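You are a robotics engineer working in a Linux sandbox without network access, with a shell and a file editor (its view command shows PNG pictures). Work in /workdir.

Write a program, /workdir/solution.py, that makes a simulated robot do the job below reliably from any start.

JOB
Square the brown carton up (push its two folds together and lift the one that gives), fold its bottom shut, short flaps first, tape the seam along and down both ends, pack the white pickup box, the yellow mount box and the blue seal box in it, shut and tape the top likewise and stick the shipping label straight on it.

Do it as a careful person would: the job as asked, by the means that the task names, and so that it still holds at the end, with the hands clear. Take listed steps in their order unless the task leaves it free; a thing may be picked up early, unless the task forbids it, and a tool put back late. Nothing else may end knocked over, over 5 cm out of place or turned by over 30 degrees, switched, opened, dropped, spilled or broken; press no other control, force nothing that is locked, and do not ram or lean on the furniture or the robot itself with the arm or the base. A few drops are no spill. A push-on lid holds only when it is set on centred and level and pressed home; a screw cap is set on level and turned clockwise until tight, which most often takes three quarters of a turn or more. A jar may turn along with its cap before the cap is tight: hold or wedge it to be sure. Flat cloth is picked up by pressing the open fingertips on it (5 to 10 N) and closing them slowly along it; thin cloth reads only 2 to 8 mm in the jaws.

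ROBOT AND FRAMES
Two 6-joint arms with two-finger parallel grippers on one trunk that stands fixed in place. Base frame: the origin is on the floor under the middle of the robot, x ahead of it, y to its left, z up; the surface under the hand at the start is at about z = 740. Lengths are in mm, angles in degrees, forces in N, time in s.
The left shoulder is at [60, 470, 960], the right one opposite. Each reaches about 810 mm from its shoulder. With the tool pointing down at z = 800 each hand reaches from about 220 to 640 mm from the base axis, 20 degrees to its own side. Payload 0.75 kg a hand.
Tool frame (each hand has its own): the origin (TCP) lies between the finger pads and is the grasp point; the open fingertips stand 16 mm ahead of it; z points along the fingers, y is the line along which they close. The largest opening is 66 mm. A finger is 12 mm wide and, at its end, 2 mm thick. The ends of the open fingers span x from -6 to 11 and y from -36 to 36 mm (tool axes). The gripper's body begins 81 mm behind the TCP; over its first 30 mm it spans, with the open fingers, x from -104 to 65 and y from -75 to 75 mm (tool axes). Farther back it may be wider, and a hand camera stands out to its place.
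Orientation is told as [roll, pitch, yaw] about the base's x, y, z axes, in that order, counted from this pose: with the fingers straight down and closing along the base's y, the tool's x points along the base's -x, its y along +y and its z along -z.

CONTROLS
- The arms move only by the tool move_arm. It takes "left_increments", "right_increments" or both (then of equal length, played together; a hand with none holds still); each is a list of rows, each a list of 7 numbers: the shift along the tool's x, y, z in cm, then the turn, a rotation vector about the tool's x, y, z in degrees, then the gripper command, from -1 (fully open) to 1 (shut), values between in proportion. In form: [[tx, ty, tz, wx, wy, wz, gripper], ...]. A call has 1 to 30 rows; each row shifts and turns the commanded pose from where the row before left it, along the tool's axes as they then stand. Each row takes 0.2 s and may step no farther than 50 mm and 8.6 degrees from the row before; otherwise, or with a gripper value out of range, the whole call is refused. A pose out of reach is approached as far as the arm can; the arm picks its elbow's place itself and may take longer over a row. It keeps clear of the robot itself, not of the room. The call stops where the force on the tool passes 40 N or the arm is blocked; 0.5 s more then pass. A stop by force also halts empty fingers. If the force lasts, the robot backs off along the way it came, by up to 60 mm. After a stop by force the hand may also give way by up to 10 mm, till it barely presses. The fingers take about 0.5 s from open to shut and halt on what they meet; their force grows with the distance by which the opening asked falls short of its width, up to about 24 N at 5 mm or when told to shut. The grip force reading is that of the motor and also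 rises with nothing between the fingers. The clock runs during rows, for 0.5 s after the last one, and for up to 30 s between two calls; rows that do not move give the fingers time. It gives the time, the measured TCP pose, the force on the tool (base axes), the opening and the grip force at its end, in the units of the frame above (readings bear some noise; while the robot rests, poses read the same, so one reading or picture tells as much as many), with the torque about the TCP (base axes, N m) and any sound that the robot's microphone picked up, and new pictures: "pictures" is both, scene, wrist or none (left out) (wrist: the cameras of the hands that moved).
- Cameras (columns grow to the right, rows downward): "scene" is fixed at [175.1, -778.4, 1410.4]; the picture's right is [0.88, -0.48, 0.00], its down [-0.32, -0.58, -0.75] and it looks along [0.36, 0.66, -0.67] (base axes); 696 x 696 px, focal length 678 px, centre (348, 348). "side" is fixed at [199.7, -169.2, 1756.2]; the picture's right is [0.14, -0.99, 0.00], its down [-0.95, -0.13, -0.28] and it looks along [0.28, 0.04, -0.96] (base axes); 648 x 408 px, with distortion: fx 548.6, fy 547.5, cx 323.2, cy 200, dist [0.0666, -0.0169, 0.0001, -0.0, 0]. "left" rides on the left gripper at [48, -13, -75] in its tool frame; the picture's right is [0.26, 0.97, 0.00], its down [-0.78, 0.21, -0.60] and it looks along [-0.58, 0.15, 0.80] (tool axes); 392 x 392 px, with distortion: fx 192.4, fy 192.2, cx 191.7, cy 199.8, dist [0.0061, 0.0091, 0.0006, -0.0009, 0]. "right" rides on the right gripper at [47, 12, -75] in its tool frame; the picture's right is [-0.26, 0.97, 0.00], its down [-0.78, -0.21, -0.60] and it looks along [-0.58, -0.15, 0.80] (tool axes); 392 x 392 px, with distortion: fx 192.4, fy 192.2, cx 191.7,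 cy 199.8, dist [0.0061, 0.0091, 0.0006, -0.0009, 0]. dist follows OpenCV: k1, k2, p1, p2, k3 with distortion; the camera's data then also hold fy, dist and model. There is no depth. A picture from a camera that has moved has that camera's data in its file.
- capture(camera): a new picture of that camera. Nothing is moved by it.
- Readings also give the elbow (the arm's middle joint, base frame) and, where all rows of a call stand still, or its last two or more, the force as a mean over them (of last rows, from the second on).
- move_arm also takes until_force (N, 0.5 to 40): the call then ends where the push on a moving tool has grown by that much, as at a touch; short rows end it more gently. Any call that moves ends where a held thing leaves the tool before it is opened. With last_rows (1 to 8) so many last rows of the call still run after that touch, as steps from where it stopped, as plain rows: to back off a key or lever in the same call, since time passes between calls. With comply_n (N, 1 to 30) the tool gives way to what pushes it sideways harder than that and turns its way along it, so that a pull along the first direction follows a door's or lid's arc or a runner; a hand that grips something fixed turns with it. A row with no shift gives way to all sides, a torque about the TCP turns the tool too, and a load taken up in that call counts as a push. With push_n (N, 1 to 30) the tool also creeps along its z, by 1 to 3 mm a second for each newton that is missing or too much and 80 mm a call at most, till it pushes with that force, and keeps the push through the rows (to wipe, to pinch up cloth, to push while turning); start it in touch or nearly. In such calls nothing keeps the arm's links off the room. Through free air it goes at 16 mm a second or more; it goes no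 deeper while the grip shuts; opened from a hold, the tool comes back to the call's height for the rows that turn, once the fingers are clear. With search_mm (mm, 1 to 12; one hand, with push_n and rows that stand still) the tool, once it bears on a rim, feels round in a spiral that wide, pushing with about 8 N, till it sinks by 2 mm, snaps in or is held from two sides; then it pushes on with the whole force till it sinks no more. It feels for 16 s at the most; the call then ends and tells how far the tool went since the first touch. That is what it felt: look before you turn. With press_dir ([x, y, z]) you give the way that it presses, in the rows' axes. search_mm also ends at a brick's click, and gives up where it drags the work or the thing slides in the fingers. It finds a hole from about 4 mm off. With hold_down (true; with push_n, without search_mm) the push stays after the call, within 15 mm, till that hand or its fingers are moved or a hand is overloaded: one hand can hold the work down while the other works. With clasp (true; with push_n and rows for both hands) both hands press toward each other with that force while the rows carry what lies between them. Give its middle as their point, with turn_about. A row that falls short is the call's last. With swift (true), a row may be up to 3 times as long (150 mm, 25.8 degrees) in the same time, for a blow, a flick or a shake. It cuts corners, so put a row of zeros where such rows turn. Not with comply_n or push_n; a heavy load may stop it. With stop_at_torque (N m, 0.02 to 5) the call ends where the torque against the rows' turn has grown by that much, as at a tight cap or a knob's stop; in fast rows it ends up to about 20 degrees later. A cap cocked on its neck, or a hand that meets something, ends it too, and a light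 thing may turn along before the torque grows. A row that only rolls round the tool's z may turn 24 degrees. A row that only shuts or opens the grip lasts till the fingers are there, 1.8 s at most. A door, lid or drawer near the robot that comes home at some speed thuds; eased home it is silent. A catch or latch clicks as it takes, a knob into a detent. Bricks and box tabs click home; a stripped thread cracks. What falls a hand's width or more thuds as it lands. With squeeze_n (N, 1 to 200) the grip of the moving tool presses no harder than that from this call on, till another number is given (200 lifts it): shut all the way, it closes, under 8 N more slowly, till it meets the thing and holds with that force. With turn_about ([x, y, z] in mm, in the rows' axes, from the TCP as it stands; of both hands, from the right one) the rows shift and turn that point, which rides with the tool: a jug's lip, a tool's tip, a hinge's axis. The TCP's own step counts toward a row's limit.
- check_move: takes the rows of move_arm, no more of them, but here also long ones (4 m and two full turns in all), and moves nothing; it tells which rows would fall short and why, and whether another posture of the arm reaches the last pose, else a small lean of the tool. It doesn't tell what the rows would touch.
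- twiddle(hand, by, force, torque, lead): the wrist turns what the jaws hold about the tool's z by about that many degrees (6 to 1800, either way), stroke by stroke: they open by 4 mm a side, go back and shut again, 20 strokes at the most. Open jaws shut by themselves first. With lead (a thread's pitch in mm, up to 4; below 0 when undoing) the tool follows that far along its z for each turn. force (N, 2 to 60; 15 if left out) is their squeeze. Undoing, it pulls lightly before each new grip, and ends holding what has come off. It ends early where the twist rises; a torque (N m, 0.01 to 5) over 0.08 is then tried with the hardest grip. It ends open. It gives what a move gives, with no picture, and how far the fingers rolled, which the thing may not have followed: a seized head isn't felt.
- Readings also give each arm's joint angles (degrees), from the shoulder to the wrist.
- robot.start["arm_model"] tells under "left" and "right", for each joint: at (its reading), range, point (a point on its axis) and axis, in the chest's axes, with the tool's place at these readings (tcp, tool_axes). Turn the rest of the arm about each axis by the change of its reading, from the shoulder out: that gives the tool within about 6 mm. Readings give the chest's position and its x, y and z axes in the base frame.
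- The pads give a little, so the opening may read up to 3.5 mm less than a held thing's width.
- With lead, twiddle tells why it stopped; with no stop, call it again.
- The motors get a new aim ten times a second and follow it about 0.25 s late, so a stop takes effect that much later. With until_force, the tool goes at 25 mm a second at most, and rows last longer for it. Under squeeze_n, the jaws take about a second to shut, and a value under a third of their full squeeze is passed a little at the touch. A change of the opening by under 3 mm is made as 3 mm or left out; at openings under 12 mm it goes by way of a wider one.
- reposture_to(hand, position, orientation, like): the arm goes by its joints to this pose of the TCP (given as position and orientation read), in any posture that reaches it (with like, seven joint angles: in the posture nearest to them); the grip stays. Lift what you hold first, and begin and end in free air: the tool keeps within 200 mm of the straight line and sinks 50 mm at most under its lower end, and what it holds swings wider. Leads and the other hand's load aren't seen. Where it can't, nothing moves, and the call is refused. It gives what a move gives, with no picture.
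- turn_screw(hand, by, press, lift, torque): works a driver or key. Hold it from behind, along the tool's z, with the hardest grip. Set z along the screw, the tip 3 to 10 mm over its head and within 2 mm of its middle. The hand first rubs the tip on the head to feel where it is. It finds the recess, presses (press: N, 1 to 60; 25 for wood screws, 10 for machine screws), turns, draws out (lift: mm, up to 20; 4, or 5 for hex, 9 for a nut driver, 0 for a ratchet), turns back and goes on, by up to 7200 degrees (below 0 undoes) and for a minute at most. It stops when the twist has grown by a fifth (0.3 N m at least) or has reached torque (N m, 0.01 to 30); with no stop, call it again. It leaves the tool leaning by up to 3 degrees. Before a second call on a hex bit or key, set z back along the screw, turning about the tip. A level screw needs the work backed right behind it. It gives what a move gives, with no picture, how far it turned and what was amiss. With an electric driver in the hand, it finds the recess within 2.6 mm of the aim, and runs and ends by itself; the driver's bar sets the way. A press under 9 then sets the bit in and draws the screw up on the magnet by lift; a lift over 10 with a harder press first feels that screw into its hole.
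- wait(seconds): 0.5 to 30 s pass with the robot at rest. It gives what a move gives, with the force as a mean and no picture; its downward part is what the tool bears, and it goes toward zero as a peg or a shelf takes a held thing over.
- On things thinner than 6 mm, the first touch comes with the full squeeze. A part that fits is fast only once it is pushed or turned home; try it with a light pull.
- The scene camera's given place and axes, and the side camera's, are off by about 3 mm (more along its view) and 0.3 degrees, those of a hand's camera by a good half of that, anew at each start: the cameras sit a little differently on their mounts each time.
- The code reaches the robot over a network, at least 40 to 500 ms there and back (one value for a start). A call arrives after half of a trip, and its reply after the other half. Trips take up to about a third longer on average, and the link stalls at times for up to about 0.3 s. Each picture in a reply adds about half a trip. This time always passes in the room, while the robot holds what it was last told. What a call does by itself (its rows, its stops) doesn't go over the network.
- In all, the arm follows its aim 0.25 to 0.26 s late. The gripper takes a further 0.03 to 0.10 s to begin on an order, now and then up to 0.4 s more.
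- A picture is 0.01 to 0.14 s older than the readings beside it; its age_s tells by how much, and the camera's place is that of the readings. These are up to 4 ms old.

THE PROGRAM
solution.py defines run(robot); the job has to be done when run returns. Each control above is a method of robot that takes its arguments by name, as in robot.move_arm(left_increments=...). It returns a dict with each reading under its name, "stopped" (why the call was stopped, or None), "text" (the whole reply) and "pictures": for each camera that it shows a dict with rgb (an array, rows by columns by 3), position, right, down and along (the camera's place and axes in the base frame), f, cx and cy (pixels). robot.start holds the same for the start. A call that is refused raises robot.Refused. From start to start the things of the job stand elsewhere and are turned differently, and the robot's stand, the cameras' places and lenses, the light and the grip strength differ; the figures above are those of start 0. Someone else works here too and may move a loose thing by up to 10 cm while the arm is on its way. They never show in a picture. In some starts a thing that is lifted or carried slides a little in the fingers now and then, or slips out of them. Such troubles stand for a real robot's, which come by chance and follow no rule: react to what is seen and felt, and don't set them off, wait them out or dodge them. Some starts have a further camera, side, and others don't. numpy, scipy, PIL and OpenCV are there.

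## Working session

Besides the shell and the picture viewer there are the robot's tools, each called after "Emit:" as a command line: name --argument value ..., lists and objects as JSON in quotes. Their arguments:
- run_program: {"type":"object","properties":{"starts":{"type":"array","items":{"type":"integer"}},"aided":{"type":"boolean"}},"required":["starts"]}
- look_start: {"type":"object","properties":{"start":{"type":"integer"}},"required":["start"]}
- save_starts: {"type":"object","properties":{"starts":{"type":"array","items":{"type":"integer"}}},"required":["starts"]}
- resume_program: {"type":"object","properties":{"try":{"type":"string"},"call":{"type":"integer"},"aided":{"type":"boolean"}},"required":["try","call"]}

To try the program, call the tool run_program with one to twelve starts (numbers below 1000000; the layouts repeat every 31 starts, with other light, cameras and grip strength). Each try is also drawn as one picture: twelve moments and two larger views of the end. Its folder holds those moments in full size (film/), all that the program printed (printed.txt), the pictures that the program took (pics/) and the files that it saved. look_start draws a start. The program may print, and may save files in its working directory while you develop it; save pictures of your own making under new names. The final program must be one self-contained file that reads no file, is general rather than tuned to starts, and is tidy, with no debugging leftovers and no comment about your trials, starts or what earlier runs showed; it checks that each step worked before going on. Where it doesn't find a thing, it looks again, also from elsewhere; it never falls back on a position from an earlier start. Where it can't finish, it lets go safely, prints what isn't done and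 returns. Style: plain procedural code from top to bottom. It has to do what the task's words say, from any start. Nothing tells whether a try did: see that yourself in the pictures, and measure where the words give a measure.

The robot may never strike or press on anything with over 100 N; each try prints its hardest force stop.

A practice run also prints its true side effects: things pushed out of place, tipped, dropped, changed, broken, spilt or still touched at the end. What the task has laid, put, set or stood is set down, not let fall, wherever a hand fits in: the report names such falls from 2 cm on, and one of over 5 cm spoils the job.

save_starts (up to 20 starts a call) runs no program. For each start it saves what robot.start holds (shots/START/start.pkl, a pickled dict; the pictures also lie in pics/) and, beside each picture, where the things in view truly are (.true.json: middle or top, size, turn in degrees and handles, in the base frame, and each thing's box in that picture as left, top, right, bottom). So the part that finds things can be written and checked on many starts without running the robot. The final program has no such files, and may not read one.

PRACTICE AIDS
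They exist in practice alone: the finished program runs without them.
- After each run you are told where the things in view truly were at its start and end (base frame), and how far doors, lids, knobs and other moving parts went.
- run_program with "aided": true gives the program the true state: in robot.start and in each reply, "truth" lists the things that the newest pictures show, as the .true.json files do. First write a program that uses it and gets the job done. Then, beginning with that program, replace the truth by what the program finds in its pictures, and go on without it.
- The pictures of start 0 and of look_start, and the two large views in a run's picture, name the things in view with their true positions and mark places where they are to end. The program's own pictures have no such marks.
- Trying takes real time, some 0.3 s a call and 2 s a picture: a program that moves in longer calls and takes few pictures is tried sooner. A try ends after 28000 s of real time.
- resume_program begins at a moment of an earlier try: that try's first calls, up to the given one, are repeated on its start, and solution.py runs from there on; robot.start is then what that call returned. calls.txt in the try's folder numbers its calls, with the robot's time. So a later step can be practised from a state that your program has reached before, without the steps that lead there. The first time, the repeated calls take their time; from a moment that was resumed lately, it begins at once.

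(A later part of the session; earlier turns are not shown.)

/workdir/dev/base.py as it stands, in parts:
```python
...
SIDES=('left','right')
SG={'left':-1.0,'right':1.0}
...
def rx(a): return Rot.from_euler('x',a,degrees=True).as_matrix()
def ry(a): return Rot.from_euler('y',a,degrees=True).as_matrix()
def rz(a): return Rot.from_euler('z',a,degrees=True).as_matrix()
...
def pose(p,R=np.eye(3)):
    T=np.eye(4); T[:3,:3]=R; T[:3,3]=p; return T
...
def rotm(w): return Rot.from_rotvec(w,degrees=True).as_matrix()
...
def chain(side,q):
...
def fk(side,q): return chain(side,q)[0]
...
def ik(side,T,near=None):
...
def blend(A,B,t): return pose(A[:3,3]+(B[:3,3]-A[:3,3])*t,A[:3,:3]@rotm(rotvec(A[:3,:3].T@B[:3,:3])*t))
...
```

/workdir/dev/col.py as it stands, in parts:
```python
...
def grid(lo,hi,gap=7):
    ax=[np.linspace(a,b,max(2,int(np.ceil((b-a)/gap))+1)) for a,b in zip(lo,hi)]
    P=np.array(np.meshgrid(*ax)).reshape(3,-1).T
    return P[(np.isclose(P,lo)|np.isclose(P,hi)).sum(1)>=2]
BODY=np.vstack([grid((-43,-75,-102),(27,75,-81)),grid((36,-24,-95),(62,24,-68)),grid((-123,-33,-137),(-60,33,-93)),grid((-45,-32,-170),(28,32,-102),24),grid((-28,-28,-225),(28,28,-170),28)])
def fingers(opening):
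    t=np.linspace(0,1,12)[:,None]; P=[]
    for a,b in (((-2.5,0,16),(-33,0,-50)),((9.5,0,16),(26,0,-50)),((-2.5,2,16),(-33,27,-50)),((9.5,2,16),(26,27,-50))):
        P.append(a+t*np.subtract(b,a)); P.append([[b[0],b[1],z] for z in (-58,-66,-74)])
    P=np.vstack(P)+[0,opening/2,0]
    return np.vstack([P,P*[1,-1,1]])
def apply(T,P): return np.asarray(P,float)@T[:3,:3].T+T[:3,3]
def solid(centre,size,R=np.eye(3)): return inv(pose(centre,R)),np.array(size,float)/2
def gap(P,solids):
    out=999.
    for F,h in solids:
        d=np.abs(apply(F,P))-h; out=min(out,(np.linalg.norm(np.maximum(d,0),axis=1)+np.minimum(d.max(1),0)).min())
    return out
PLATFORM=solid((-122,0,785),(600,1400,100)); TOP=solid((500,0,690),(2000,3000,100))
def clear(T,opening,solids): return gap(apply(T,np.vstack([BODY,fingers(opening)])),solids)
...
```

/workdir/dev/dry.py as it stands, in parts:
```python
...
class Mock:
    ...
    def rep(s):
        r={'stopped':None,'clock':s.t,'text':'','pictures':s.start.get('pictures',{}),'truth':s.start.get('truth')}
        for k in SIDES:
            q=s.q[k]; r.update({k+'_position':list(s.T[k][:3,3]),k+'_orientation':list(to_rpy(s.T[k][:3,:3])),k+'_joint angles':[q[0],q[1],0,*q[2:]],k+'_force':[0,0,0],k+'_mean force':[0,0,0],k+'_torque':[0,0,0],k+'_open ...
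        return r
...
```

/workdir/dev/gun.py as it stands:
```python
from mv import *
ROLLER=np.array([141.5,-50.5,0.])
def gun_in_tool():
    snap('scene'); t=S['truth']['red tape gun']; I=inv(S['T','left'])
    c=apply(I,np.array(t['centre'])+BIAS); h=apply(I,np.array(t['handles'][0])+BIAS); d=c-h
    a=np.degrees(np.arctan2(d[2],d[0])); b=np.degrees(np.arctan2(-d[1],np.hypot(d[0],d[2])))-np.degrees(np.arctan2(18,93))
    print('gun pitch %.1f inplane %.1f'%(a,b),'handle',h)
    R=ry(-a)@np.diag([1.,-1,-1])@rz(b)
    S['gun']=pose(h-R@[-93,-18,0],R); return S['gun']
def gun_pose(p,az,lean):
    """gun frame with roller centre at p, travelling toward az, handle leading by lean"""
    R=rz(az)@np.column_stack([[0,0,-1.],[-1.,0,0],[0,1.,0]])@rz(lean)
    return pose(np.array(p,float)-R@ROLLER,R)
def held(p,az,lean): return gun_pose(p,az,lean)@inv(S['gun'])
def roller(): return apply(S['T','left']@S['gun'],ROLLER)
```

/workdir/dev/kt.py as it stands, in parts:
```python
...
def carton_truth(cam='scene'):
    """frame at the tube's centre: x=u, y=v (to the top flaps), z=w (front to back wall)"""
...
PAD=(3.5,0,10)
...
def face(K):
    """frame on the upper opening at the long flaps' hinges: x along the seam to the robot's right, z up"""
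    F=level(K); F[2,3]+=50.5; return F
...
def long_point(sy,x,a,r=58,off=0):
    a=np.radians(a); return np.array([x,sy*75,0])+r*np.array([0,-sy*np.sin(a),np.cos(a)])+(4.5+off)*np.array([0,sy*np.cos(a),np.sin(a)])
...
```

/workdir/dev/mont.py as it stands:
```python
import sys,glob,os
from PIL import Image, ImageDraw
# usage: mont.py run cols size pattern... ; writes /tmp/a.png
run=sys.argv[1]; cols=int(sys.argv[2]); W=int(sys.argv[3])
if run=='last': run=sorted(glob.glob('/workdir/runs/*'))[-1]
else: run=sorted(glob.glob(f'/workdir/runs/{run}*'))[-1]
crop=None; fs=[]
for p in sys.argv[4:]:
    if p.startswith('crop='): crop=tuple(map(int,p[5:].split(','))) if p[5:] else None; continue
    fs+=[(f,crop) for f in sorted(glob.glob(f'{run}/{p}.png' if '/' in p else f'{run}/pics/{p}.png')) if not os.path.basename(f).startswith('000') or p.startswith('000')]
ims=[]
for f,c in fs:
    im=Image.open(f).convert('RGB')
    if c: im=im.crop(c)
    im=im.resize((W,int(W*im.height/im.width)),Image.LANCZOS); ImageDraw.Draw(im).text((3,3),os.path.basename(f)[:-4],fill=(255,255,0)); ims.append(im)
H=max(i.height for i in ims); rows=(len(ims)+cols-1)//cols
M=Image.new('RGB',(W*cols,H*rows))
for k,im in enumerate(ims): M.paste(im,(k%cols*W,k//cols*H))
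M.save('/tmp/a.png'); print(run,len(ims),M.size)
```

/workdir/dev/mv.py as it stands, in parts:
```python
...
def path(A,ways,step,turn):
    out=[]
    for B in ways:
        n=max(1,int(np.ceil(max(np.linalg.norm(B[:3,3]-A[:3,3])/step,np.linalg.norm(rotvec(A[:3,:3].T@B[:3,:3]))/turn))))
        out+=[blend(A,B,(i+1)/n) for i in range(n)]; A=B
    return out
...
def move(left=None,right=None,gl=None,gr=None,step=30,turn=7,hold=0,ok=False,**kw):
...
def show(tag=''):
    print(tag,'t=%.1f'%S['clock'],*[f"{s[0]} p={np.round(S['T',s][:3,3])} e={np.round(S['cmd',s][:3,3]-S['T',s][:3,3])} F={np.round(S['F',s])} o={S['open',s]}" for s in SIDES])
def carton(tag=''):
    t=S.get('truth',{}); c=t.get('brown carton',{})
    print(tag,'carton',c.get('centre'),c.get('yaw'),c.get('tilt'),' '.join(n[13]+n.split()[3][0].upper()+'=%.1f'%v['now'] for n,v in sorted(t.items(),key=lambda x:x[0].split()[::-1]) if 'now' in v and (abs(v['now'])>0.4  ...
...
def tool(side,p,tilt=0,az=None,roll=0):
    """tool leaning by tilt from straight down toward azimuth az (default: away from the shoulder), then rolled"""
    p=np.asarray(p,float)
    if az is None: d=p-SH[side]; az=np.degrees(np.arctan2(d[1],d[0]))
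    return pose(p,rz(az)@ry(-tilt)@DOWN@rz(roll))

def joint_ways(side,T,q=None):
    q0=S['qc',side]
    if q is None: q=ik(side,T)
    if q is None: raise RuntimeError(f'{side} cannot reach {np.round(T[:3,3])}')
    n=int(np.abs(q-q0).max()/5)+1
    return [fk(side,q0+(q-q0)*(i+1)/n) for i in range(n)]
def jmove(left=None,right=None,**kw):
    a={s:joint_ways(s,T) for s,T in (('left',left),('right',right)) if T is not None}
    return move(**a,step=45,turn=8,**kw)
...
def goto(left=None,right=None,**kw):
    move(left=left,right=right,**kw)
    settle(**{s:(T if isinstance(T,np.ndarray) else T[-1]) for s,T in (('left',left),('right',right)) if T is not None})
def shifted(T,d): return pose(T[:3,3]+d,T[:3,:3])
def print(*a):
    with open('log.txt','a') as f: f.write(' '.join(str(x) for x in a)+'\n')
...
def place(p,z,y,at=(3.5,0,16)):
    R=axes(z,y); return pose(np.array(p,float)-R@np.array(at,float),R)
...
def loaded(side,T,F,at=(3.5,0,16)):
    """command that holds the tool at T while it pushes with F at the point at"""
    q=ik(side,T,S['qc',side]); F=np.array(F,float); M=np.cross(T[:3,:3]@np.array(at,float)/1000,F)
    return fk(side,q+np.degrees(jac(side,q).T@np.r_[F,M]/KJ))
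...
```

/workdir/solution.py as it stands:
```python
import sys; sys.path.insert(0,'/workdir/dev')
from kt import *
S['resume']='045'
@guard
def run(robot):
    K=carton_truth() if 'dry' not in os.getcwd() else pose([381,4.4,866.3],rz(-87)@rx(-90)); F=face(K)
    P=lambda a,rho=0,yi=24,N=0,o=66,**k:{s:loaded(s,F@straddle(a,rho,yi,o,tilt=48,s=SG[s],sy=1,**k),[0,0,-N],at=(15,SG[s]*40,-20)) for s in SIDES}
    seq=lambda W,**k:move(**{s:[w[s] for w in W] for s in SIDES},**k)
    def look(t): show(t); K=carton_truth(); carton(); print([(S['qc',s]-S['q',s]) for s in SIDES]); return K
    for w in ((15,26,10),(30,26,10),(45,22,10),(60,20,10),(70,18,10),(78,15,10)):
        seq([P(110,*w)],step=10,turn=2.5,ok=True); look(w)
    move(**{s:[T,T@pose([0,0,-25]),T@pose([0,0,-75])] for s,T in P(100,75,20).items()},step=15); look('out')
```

```bash
cd /workdir; ls runs/024_start10 runs/029_start10; cat runs/024_start10/solution.py runs/029_start10/solution.py 2>/dev/null; tail -2 runs/046_start10/calls.txt
```

```text
runs/024_start10:
calls.txt
film
film.png
log.pkl
log.txt
pics
printed.txt
solution.py

runs/029_start10:
calls.txt
film
film.png
log.pkl
log.txt
pics
printed.txt
solution.py
import sys; sys.path.insert(0,'/workdir/dev')
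from mv import *
GRIP=np.array([-52,-20,-7.])
ROLLER=np.array([146,-48,0.])
FLIP=np.diag([1.,-1,-1])
def held(p,az,lean):
    """tool pose with the roller centre at p, tool z level toward az, gun leaning (handle leading for lean>0)"""
    R=rz(az)@ry(-90)@DOWN; R=rotm(-R[:,2]*lean)@R
    return pose(np.array(p,float)-R@FLIP@(ROLLER-GRIP),R)
@guard
def run(robot):
    G=pose(np.array([549.,230,769])+BIAS,rz(-78))
    T=G@pose(GRIP,FLIP)
    jmove(left=shifted(T,[0,0,110])); goto(left=shifted(T,[0,0,50])); snap('left'); goto(left=T,step=12); show('down')
    move(gl=1,hold=3); show('shut'); snap('left')
    move(left=shifted(T,[0,0,60]),step=10); show('up'); snap('scene'); print(S['truth']['red tape gun'])
    move(left=shifted(T,[-40,0,260]),step=20)
    H=held((420,-20,880),-45,0)
    move(left=joint_ways('left',H),step=20,turn=5); show('held'); snap('scene'); print(S['truth']['red tape gun']); snap('left')
    sol=things(S['truth'],['red tape gun'])
    for e in [(330,-130,900),(300,-20,880),(420,-150,880),(510,-110,900)]:
        view('right',e,(420,-20,895),sol)
        move(right=shifted(S['cmd','right'],[0,-70,20]))
import sys; sys.path.insert(0,'/workdir/dev')
from gun import *
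S['resume']='024'
@guard
def run(robot):
    gun_in_tool(); jmove(right=tool('right',(300,-450,1000)))
    for p,az,L,dz,d in [((470,-10,762),30,-36,-30,20),((480,110,752),50,25,-30,50),((380,-40,762),30,10,-30,-50),((310,-74,762),10,15,-30,70)]:
        p=np.array(p,float); t=rz(az)[:,0]
        move(left=joint_ways("left",held(p+[0,0,90],az,L)),step=20,turn=5); gun_in_tool(); move(left=held(p+[0,0,30],az,L))
        move(left=held(p+[0,0,dz],az,L),step=6,hold=7); show(f'L {L} {roller()}'); gun_in_tool()
        T=S['cmd','left']
        r=move(left=shifted(T,t*d),step=5); show(f'drawn {roller()}')
        move(left=shifted(T,t*d+[0,0,80-dz]),step=8); show(f'up {roller()}'); gun_in_tool(); carton()
106 167.8 s move_arm
107 167.9 s capture
```

```bash
cd /workdir; cat >> dev/kt.py <<'E'
def seam(K):
    """frame on the upper opening: x along the seam away from the robot's right, y to its left"""
    F=face(K); return F if F[0,0]+F[1,0]>0 else F@pose([0,0,0],rz(180))
def fork(G,x,y,z,rel=55,tilt=45): return G@tip('right',(x,y,z),tilt,rel,0,at=(9.5,0,16))
def look(t): show(t); K=carton_truth(); carton(); return K
def seq(W,**k): return move(**{s:[w[s] for w in W] for s in W[0]},**k)
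DRY='dry' in os.getcwd()
E
cat > solution.py <<'E'
import sys; sys.path.insert(0,'/workdir/dev')
from kt import *
S['resume']='046'
@guard
def run(robot):
    K=carton_truth() if not DRY else pose([365,4.9,866.3],rz(-90)@rx(-90)); G=seam(K)
    move(**{s:shifted(S['cmd',s],[0,-SG[s]*60,60]) for s in SIDES}); jmove(right=tool('right',(330,-330,1050)))
    P=lambda G,z=0:G@place((0,76.7,55+z),(0,-.1,-1),(0,-1,0),at=PAD)
    jmove(left=P(G,70),gl=0); goto(left=P(G,35)); move(left=P(G),step=12); move(gl=1,hold=3,squeeze_n=10)
    H=pose([385,-5,G[2,3]],rz(45))
    move(left=[P(blend(G,H,t),6) for t in np.linspace(0,1,10)]+[P(H,-2)],turn=4,step=12); move(gl=0,hold=2,squeeze_n=200); move(left=P(H,70)); K=look('turned'); G=seam(K) if not DRY else H
    def W(a,off=0,N=0):
        l=long_point(1,0,a,55,off); r=long_point(-1,30,max(a,20),55,off)
        return {'left':loaded('left',G@tip('left',l,40,-90,0),[0,0,-N]),'right':loaded('right',fork(G,r[0]+27,r[1]-19,r[2]),[0,0,-N])}
    jmove(**{s:shifted(T,[0,0,60]) for s,T in W(0,25).items()},gl=1,gr=-1); goto(**W(0,15)); look('near')
    seq([W(a) for a in range(0,46,15)],step=10,turn=3); look('half')
    seq([W(a,0,a/15) for a in range(45,91,15)],step=10,turn=3); look('down')
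    move(left=loaded('left',G@tip('left',(-5,28,4),40,-90,0),[0,0,-9]),right=[fork(G,57,-39,14),fork(G,57,0,14)],step=8); look('over')
    move(right=loaded('right',fork(G,57,0,3.5),[0,0,-12]),step=8); move(left=G@tip('left',(-5,70,80),40,-90,0)); look('held')
    Gn=pose(np.array([549.,230,769])+BIAS,rz(-78)); T=Gn@pose([-52,-20,-7.],np.diag([1.,-1,-1]))
    move(left=shifted(S['cmd','left'],[0,80,40]),gl=-1); jmove(left=shifted(T,[0,0,200])); goto(left=shifted(T,[0,0,50])); goto(left=T,step=12)
    move(gl=1,hold=3); move(left=shifted(T,[0,0,60]),step=10); move(left=shifted(T,[-80,40,330]),step=20); look('gun')
    S['gun']=pose([0,0,0],ry(-38)@np.diag([1.,-1,-1]))@pose([52,20,0])
    move(left=joint_ways('left',held(apply(G,(-165,40,70)),45,5)),step=20,turn=5); look('ready')
    if not DRY: gun_in_tool()
E
python3 dev/dry.py 046 -1
```

```text
DRY ok 75 s
```

Emit:
resume_program --try "046_start10" --call 107 --aided true

```text
start 10: the program ran to its end; ended at 239 s after 41 calls; force stops 0; side effects: pack carton left bottom is still touched; pack carton back bottom is still touched; pack gun is still touched; picture: runs/047_start10/film.png
truly, at the start (base frame, mm): white pickup box middle [309.0, -508.0, 757.0], turned -71.0 degrees; brown carton inside top [344.0, -109.0, 818.0], turned -87.0 degrees; yellow mount box middle [366.0, 218.0, 760.0], turned 34.0 degrees; blue seal box middle [341.0, 96.0, 755.0], turned -35.0 degrees; shipping label middle [568.0, -398.0, 815.0], turned -95.0 degrees; brown carton left bottom flap middle [302.0, -76.0, 748.0], turned to 0.0 degrees (shut 90.0, open 0.0); brown carton left wall middle [387.0, -72.0, 748.0], turned to 2.0 degrees (shut 90.0, open 0.0); brown carton front bottom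 flap middle [300.0, -111.0, 742.0], turned to 0.0 degrees (shut 90.0, open 0.0); brown carton left top flap middle [471.0, -67.0, 748.0], turned to 0.0 degrees (shut 90.0, open 0.0); brown carton front top flap middle [477.0, -102.0, 742.0], turned to 0.0 degrees (shut 90.0, open 0.0); brown carton back wall middle [396.0, -256.0, 751.0], turned to 178.0 degrees (shut 90.0, open 0.0); brown carton back bottom flap middle [307.0, -261.0, 751.0], turned to 0.0 degrees (shut 90.0, open 0.0); brown carton back top flap middle [484.0, -252.0, 751.0], turned to 0.0 degrees (shut 90.0, open 0.0); label feeder middle [594.0, -400.0, 777.0], turned -95.0 degrees; red tape gun middle [549.0, 230.0, 769.0], turned -78.0 degrees
truly, at the end (base frame, mm): brown carton middle [360.0, -24.0, 867.0], turned -105.0 degrees; white pickup box middle [309.0, -508.0, 757.0], turned -71.0 degrees; brown carton inside top [434.0, -44.0, 911.0], turned -105.0 degrees; yellow mount box middle [366.0, 218.0, 760.0], turned 34.0 degrees; blue seal box middle [297.0, 326.0, 755.0], turned -35.0 degrees; shipping label middle [568.0, -398.0, 815.0], turned -95.0 degrees; brown carton left bottom flap middle [451.0, 25.0, 913.0], turned to 90.5 degrees (shut 90.0, open 0.0); brown carton back bottom flap middle [470.0, -59.0, 918.0], turned to 88.7 degrees (shut 90.0, open 0.0); red tape gun middle [422.0, 82.0, 1102.0], turned -145.0 degrees; brown carton left wall middle [462.0, 62.0, 866.0], turned to 87.6 degrees (shut 90.0, open 0.0); brown carton front bottom flap middle [361.0, -24.0, 955.0], turned to 1.0 degrees (shut 90.0, open 0.0); brown carton back wall middle [507.0, -69.0, 866.0], turned to 92.4 degrees (shut 90.0, open 0.0); brown carton right bottom flap middle [416.0, -118.0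, 914.0], turned to 89.7 degrees (shut 90.0, open 0.0); brown carton left top flap middle [462.0, 61.0, 781.0], turned to 1.3 degrees (shut 90.0, open 0.0); brown carton right wall middle [405.0, -155.0, 867.0], turned to 87.6 degrees (shut 90.0, open 0.0); brown carton back top flap middle [504.0, -68.0, 778.0], turned to 4.9 degrees (shut 90.0, open 0.0)
truly, parts that move: brown carton left bottom flap turns from 90 (shut) to 0 (open) degrees: 0 at the start, 0 to 117.8 on the way, 90.5 at the end; brown carton left wall turns from 90 (shut) to 0 (open) degrees: 2 at the start, 2 to 87.7 on the way, 87.6 at the end; brown carton front bottom flap turns from 90 (shut) to 0 (open) degrees: 0 at the start, -3.1 to 1.4 on the way, 1 at the end; brown carton left top flap turns from 90 (shut) to 0 (open) degrees: 0 at the start, 0 to 1.3 on the way, 1.3 at the end; brown carton front top flap turns from 90 (shut) to 0 (open) degrees: 0 at the start, -3.5 to 1.8 on the way, 1.6 at the end; brown carton back wall turns from 90 (shut) to 0 (open) degrees: 178 at the start, 92.3 to 178 on the way, 92.4 at the end; brown carton back bottom flap turns from 90 (shut) to 0 (open) degrees: 0 at the start, -0.2 to 90.3 on the way, 88.7 at the end; brown carton back top flap turns from 90 (shut) to 0 (open) degrees: 0 at the start, -2.5 to 4.9 on the way, 4.9 at the end
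```

```bash
cd /workdir; dev/l; python3 dev/mont.py last 4 350 crop=150,0,696,546 '*scene'
```

```text
/workdir/runs/047_start10
K [365.    4.9 866.3] u [-0.0, -1.0, 0.0] v [0.0, -0.0, -1.0] res 0.5 theta 87.7
turned t=197.5 l p=[ 327.   48. 1048.] e=[ 0. -1.  4.] F=[-4.  8. -6.] o=32.9 r p=[ 330. -330. 1049.] e=[0. 0. 1.] F=[ 3.  1. -1.] o=65.9
K [384.5 -10.5 866.3] u [-0.72, -0.7, -0.0] v [0.0, 0.0, -1.0] res 0.5 theta 87.7
 carton [335.0, 43.0, 866.0] -136.0 90 bB=27.1 fB=-1.2 lB=79.7 rB=87.9 fT=1.1 lT=1.3 lW=87.7 rW=87.7 back [438.0, -71.0, 866.0]
near t=205.2 l p=[312.  65. 982.] e=[ 2. -2.  2.] F=[-2.  4.  0.] o=0.0 r p=[489. -43. 990.] e=[ 1. -2. 19.] F=[ 8.  5. -2.] o=65.9
K [384.5 -10.5 866.3] u [-0.72, -0.7, -0.0] v [0.0, 0.0, -1.0] res 0.5 theta 87.7
 carton [335.0, 43.0, 866.0] -136.0 90 bB=27.1 fB=-1.2 lB=79.7 rB=87.9 fT=1.1 lT=1.3 lW=87.7 rW=87.7 back [438.0, -71.0, 866.0]
half t=207.4 l p=[334.  25. 965.] e=[16.  1.  6.] F=[-12.  14.  -0.] o=0.0 r p=[498. -42. 982.] e=[-31.  25.  -5.] F=[19.  3.  9.] o=65.1
K [403.5 -36.7 866.3] u [-0.52, -0.85, -0.0] v [0.0, 0.0, -1.0] res 0.4 theta 87.4
 carton [342.0, 3.0, 866.0] -122.0 90 bB=30.6 fB=1.4 lB=80.2 rB=88.2 bT=2.6 lT=1.3 lW=87.4 rW=87.4 back [469.0, -83.0, 866.0]
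down t=209.5 l p=[345.   5. 927.] e=[17.  9. -4.] F=[-10.   7.   6.] o=0.0 r p=[471. -18. 937.] e=[-18.  12. -11.] F=[ 7.  1. 11.] o=65.9
K [424.5 -41.8 866.3] u [-0.44, -0.9, -0.0] v [0.0, 0.0, -1.0] res 0.5 theta 87.4
 carton [359.0, -8.0, 866.0] -116.0 90 bB=87.7 fB=-1.4 lB=89.5 rB=89.6 bT=3.2 fT=-3.3 lT=1.3 lW=87.4 rW=87.4 back [494.0, -82.0, 866.0]
over t=211.7 l p=[343.  11. 922.] e=[ 9.  7. -5.] F=[-3.  0.  3.] o=0.0 r p=[448.  10. 945.] e=[-22.  15.   4.] F=[13.  6.  2.] o=65.9
K [425.6 -38.6 866.3] u [-0.26, -0.97, -0.0] v [0.0, 0.0, -1.0] res 0.5 theta 87.4
 carton [354.0, -19.0, 866.0] -105.0 90 bB=78.3 lB=88.4 rB=89.4 fT=0.7 lT=1.3 lW=87.4 rW=87.4 back [501.0, -65.0, 866.0]
held t=214.8 l p=[ 327.   42. 1003.] e=[-2.  1.  6.] F=[ 6. -9. -1.] o=0.0 r p=[442.  14. 935.] e=[-18.   5. -24.] F=[ 5. -1. 15.] o=65.9
K [425.5 -37.6 866.3] u [-0.26, -0.97, -0.0] v [0.0, 0.0, -1.0] res 0.4 theta 87.4
 carton [354.0, -18.0, 866.0] -105.0 90 bB=90.3 fB=1.0 lB=90.0 rB=90.0 fT=1.0 lT=1.3 lW=87.4 rW=87.4 back [501.0, -64.0, 866.0]
gun t=234.0 l p=[ 439.  319. 1078.] e=[-2.  1. 14.] F=[ 2. -1. -9.] o=21.7 r p=[441.  14. 935.] e=[-17.   5. -24.] F=[ 3. -2. 14.] o=65.9
K [424.  -37.4 866.2] u [-0.26, -0.97, -0.0] v [0.0, 0.0, -1.0] res 0.5 theta 87.6
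 carton [353.0, -18.0, 866.0] -105.0 90 bB=90.3 fB=1.0 lB=90.0 rB=90.0 fT=1.6 lT=1.3 lW=87.6 rW=87.6 back [499.0, -63.0, 866.0]
STOP stopped in row 22 (left hand): the arm was blocked; the commanded pose is now the measured one
halt t=238.9 l p=[ 446.  123. 1130.] e=[0. 0. 0.] F=[ 0. -3. -0.] o=21.7 r p=[448.   7. 935.] e=[-24.  12. -23.] F=[-6. -5.  0.] o=65.9
/workdir/runs/047_start10 10 (1400, 1050)
```

View /tmp/a.png

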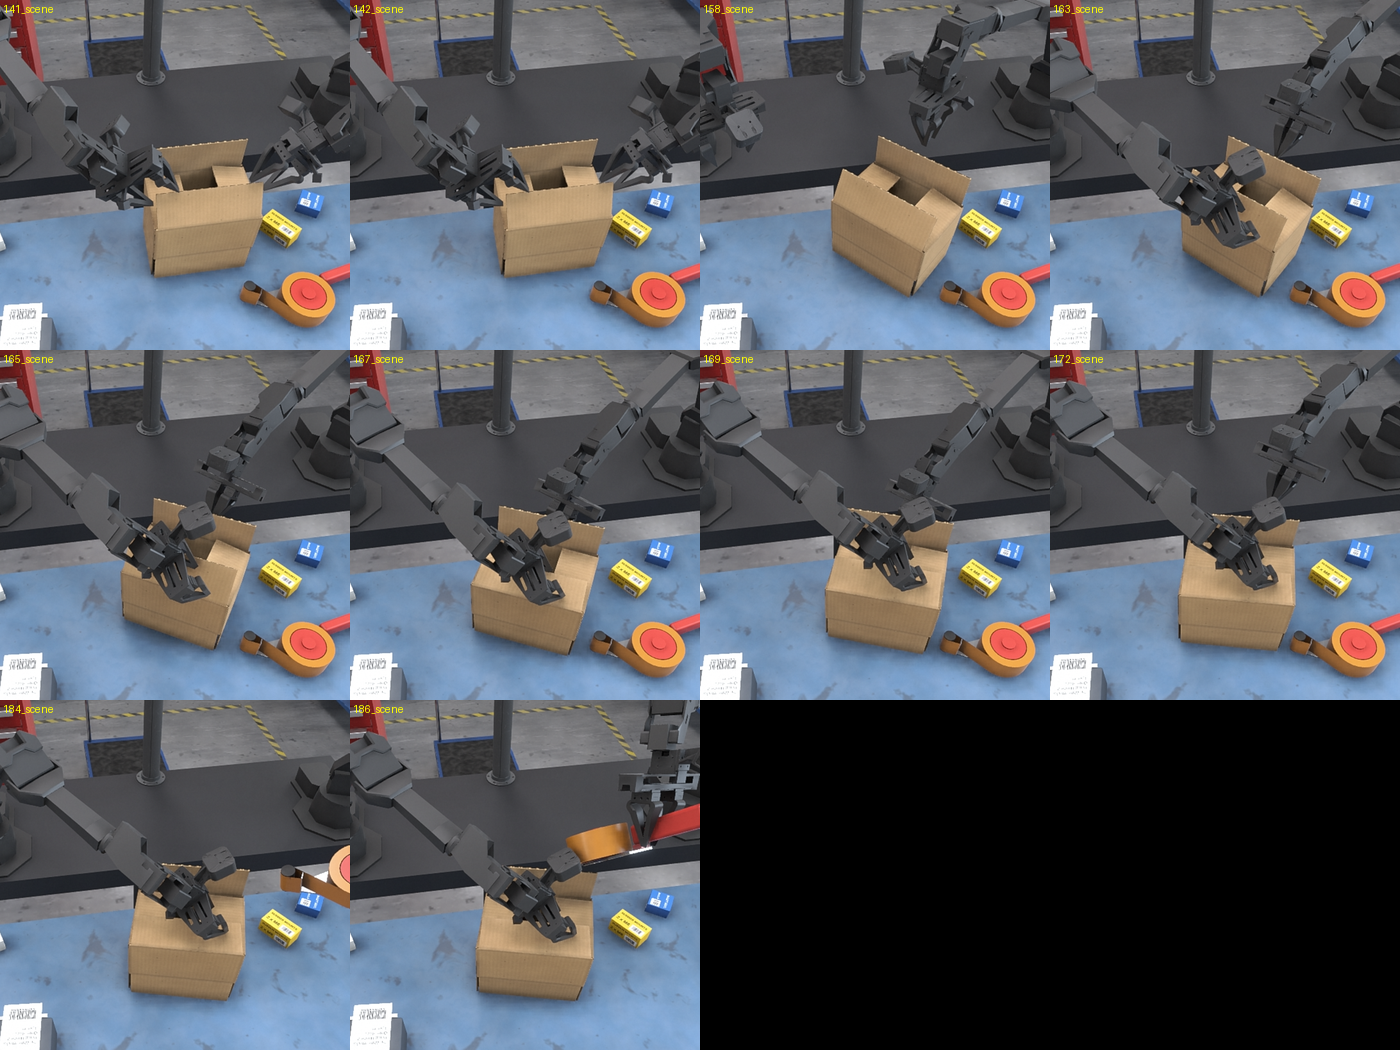

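```bash
cd /workdir
cat >> dev/col.py <<'E'
def ring(c,r,h,n=14): return np.array([[c[0]+r*np.cos(a),c[1]+r*np.sin(a),z] for a in np.linspace(0,2*np.pi,n,endpoint=False) for z in (-h,0,h)])
GUNPTS=np.vstack([ring((141.5,-50.5),12,27,8),ring((37,7.5),55,27,24),grid((-153,-31,-14),(-22,-9,14),14),grid((90,-45,-29),(135,-25,29),14)])
def limb(side,q):
    T,p,a=chain(side,q); return np.vstack([np.linspace(p[2],p[3],16),np.linspace(p[1],p[2],12)])
def arms_gap(Tl,Tr,ol,orr,ql,qr,gun=None):
    from scipy.spatial import cKDTree
    A=np.vstack([BODY,fingers(ol)]+([] if gun is None else [apply(gun,GUNPTS)])); A=apply(Tl,A); B=apply(Tr,np.vstack([BODY,fingers(orr)])); a=limb('left',ql); b=limb('right',qr)
    d=lambda X,Y:cKDTree(X).query(Y)[0].min()
    return min(d(A,B),d(A,b)-30,d(B,a)-30,d(a,b)-60)
E
python3 - <<'E'
s=open('/workdir/dev/dry.py').read()
old=s[s.index("        for k in SIDES:\n            for row in"):s.index("        s.t+=")]
new='''        import mv; worst=[999,999,999]
        for i in range(max(len(kw.get(k+'_increments') or []) for k in SIDES)):
          for k in SIDES:
            for row in (kw.get(k+'_increments') or [])[i:i+1]:
                assert np.linalg.norm(row[:3])<=5.001 and (np.linalg.norm(row[3:6])<=8.6 or np.hypot(row[3],row[4])<1e-6),row
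                s.T[k]=s.T[k]@pose(np.array(row[:3])*10,rotm(row[3:6])); s.q[k]=ik(k,s.T[k],s.q[k]); s.o[k]=33*(1-row[6])
                worst[0]=min(worst[0],clear(s.T[k],s.o[k],[PLATFORM]))
          q={k:s.q[k]+mv.OFF[k] for k in SIDES}; T={k:fk(k,q[k]) for k in SIDES}
          worst[1]=min(worst[1],arms_gap(T['left'],T['right'],s.o['left'],s.o['right'],q['left'],q['right'],mv.S.get('gun')))
          if mv.S.get('gun') is not None and mv.S.get('solids'): worst[2]=min(worst[2],gap(apply(T['left']@mv.S['gun'],GUNPTS),mv.S['solids']))
        if worst[0]<2 or worst[1]<22 or worst[2]<8:
            import traceback; print('line',[f.lineno for f in traceback.extract_stack() if f.filename.endswith('solution.py')],'platform %.0f arms %.0f gun %.0f'%tuple(worst))
'''
open('/workdir/dev/dry.py','w').write(s.replace(old,new))
E
cat > solution.py <<'E'
import sys; sys.path.insert(0,'/workdir/dev')
from kt import *
S['resume']='046'
@guard
def run(robot):
    K=carton_truth() if not DRY else pose([365,4.9,866.3],rz(-90)@rx(-90)); G=seam(K)
    move(**{s:shifted(S['cmd',s],[0,-SG[s]*60,60]) for s in SIDES}); jmove(right=tool('right',(330,-330,1050)))
    P=lambda G,z=0:G@place((-45,76.7,55+z),(.35,0,-1),(0,-1,0),at=PAD)
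    jmove(left=P(G,70),gl=0); goto(left=P(G,35)); move(left=P(G),step=12); move(gl=1,hold=3,squeeze_n=15)
    H=pose([385,-5,G[2,3]],rz(45))
    move(left=[P(blend(G,H,t),6) for t in np.linspace(0,1,10)]+[P(H,-4)],turn=4,step=12); K=look('turned'); G=seam(K) if not DRY else H
    def R(a,off=0,N=0):
        r=long_point(-1,25,a,55,off); return loaded('right',fork(G,r[0]+27,r[1]-19,r[2]),G[:3,:3]@[0,N*np.cos(np.radians(a)),-N*np.sin(np.radians(a))])
    jmove(right=shifted(R(25,25),[0,0,40]),gr=-1); goto(right=R(25,15)); look('near')
    move(right=[R(a,0,(a-25)/5) for a in range(25,56,10)],step=10,turn=3); look('half')
    move(right=[R(a,0,6) for a in (65,75,85)]+[R(90,0,13)],step=10,turn=3); look('down')
    move(gl=0,hold=2,squeeze_n=200); move(left=P(G,50))
    def L(a,off=0,N=0): return loaded('left',G@tip('left',long_point(1,-5,a,52,off),40,-90,0),G[:3,:3]@[0,-N*np.cos(np.radians(a)),-N*np.sin(np.radians(a))])
    move(left=shifted(L(0,25),[0,0,50]),gl=1); goto(left=L(0,12)); look('near')
    move(left=[L(a,0,1+a/15) for a in range(0,46,15)],step=10,turn=3); look('half')
    move(left=[L(a,0,5) for a in (60,75)]+[L(90,0,12)],step=10,turn=3); K=look('down'); G=seam(K) if not DRY else H
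    move(right=[fork(G,55,-39,8),fork(G,55,0,8)],step=8); look('over')
    move(right=loaded('right',fork(G,55,0,3.5),[0,0,-14]),step=8)
    move(left=G@tip('left',(-5,70,80),40,-90,0)); look('held')
    Gn=pose(np.array([549.,230,769])+BIAS,rz(-78)); T=Gn@pose([-52,-20,-7.],np.diag([1.,-1,-1]))
    move(left=shifted(S['cmd','left'],[0,80,40]),gl=-1); jmove(left=shifted(T,[0,0,200])); goto(left=shifted(T,[0,0,50])); goto(left=T,step=12)
    move(gl=1,hold=3); move(left=shifted(T,[0,0,60]),step=10)
    S['gun']=pose([0,0,0],ry(-38)@np.diag([1.,-1,-1]))@pose([52,20,0]); S['solids']=[solid(G[:3,3]-[0,0,88],(228,158,184),G[:3,:3]),PLATFORM]
    move(left=shifted(T,[-60,60,330]),step=20); look('gun')
    move(left=joint_ways('left',held(apply(G,(-60,170,40)),45,0)),step=20,turn=5)
    move(left=held(apply(G,(-175,100,40)),45,0),step=20,turn=5)
    move(left=held(apply(G,(-175,0,20)),45,0),step=20,turn=5); look('ready')
    if not DRY: gun_in_tool()
E
python3 dev/dry.py 046 -1
```

```text
DRY ERROR [('run', 9), ('jmove', 94), ('joint_ways', 90)] RuntimeError('left cannot reach [ 288.  -47. 1050.]')
```

```bash
cd /workdir; ls; ls dev; ls runs | tail -8
```

```text
dev
pics
runs
shots
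solution.py
start0
__pycache__
base.py
cal1.pkl
cal1.py
cal2.py
cal3.py
col.py
dry.py
fr.py
gun.py
kt.py
l
mont.py
mv.py
top.py
vis.py
040_start10
041_start10
042_start10
043_start10
044_start10
045_start10
046_start10
047_start10
```

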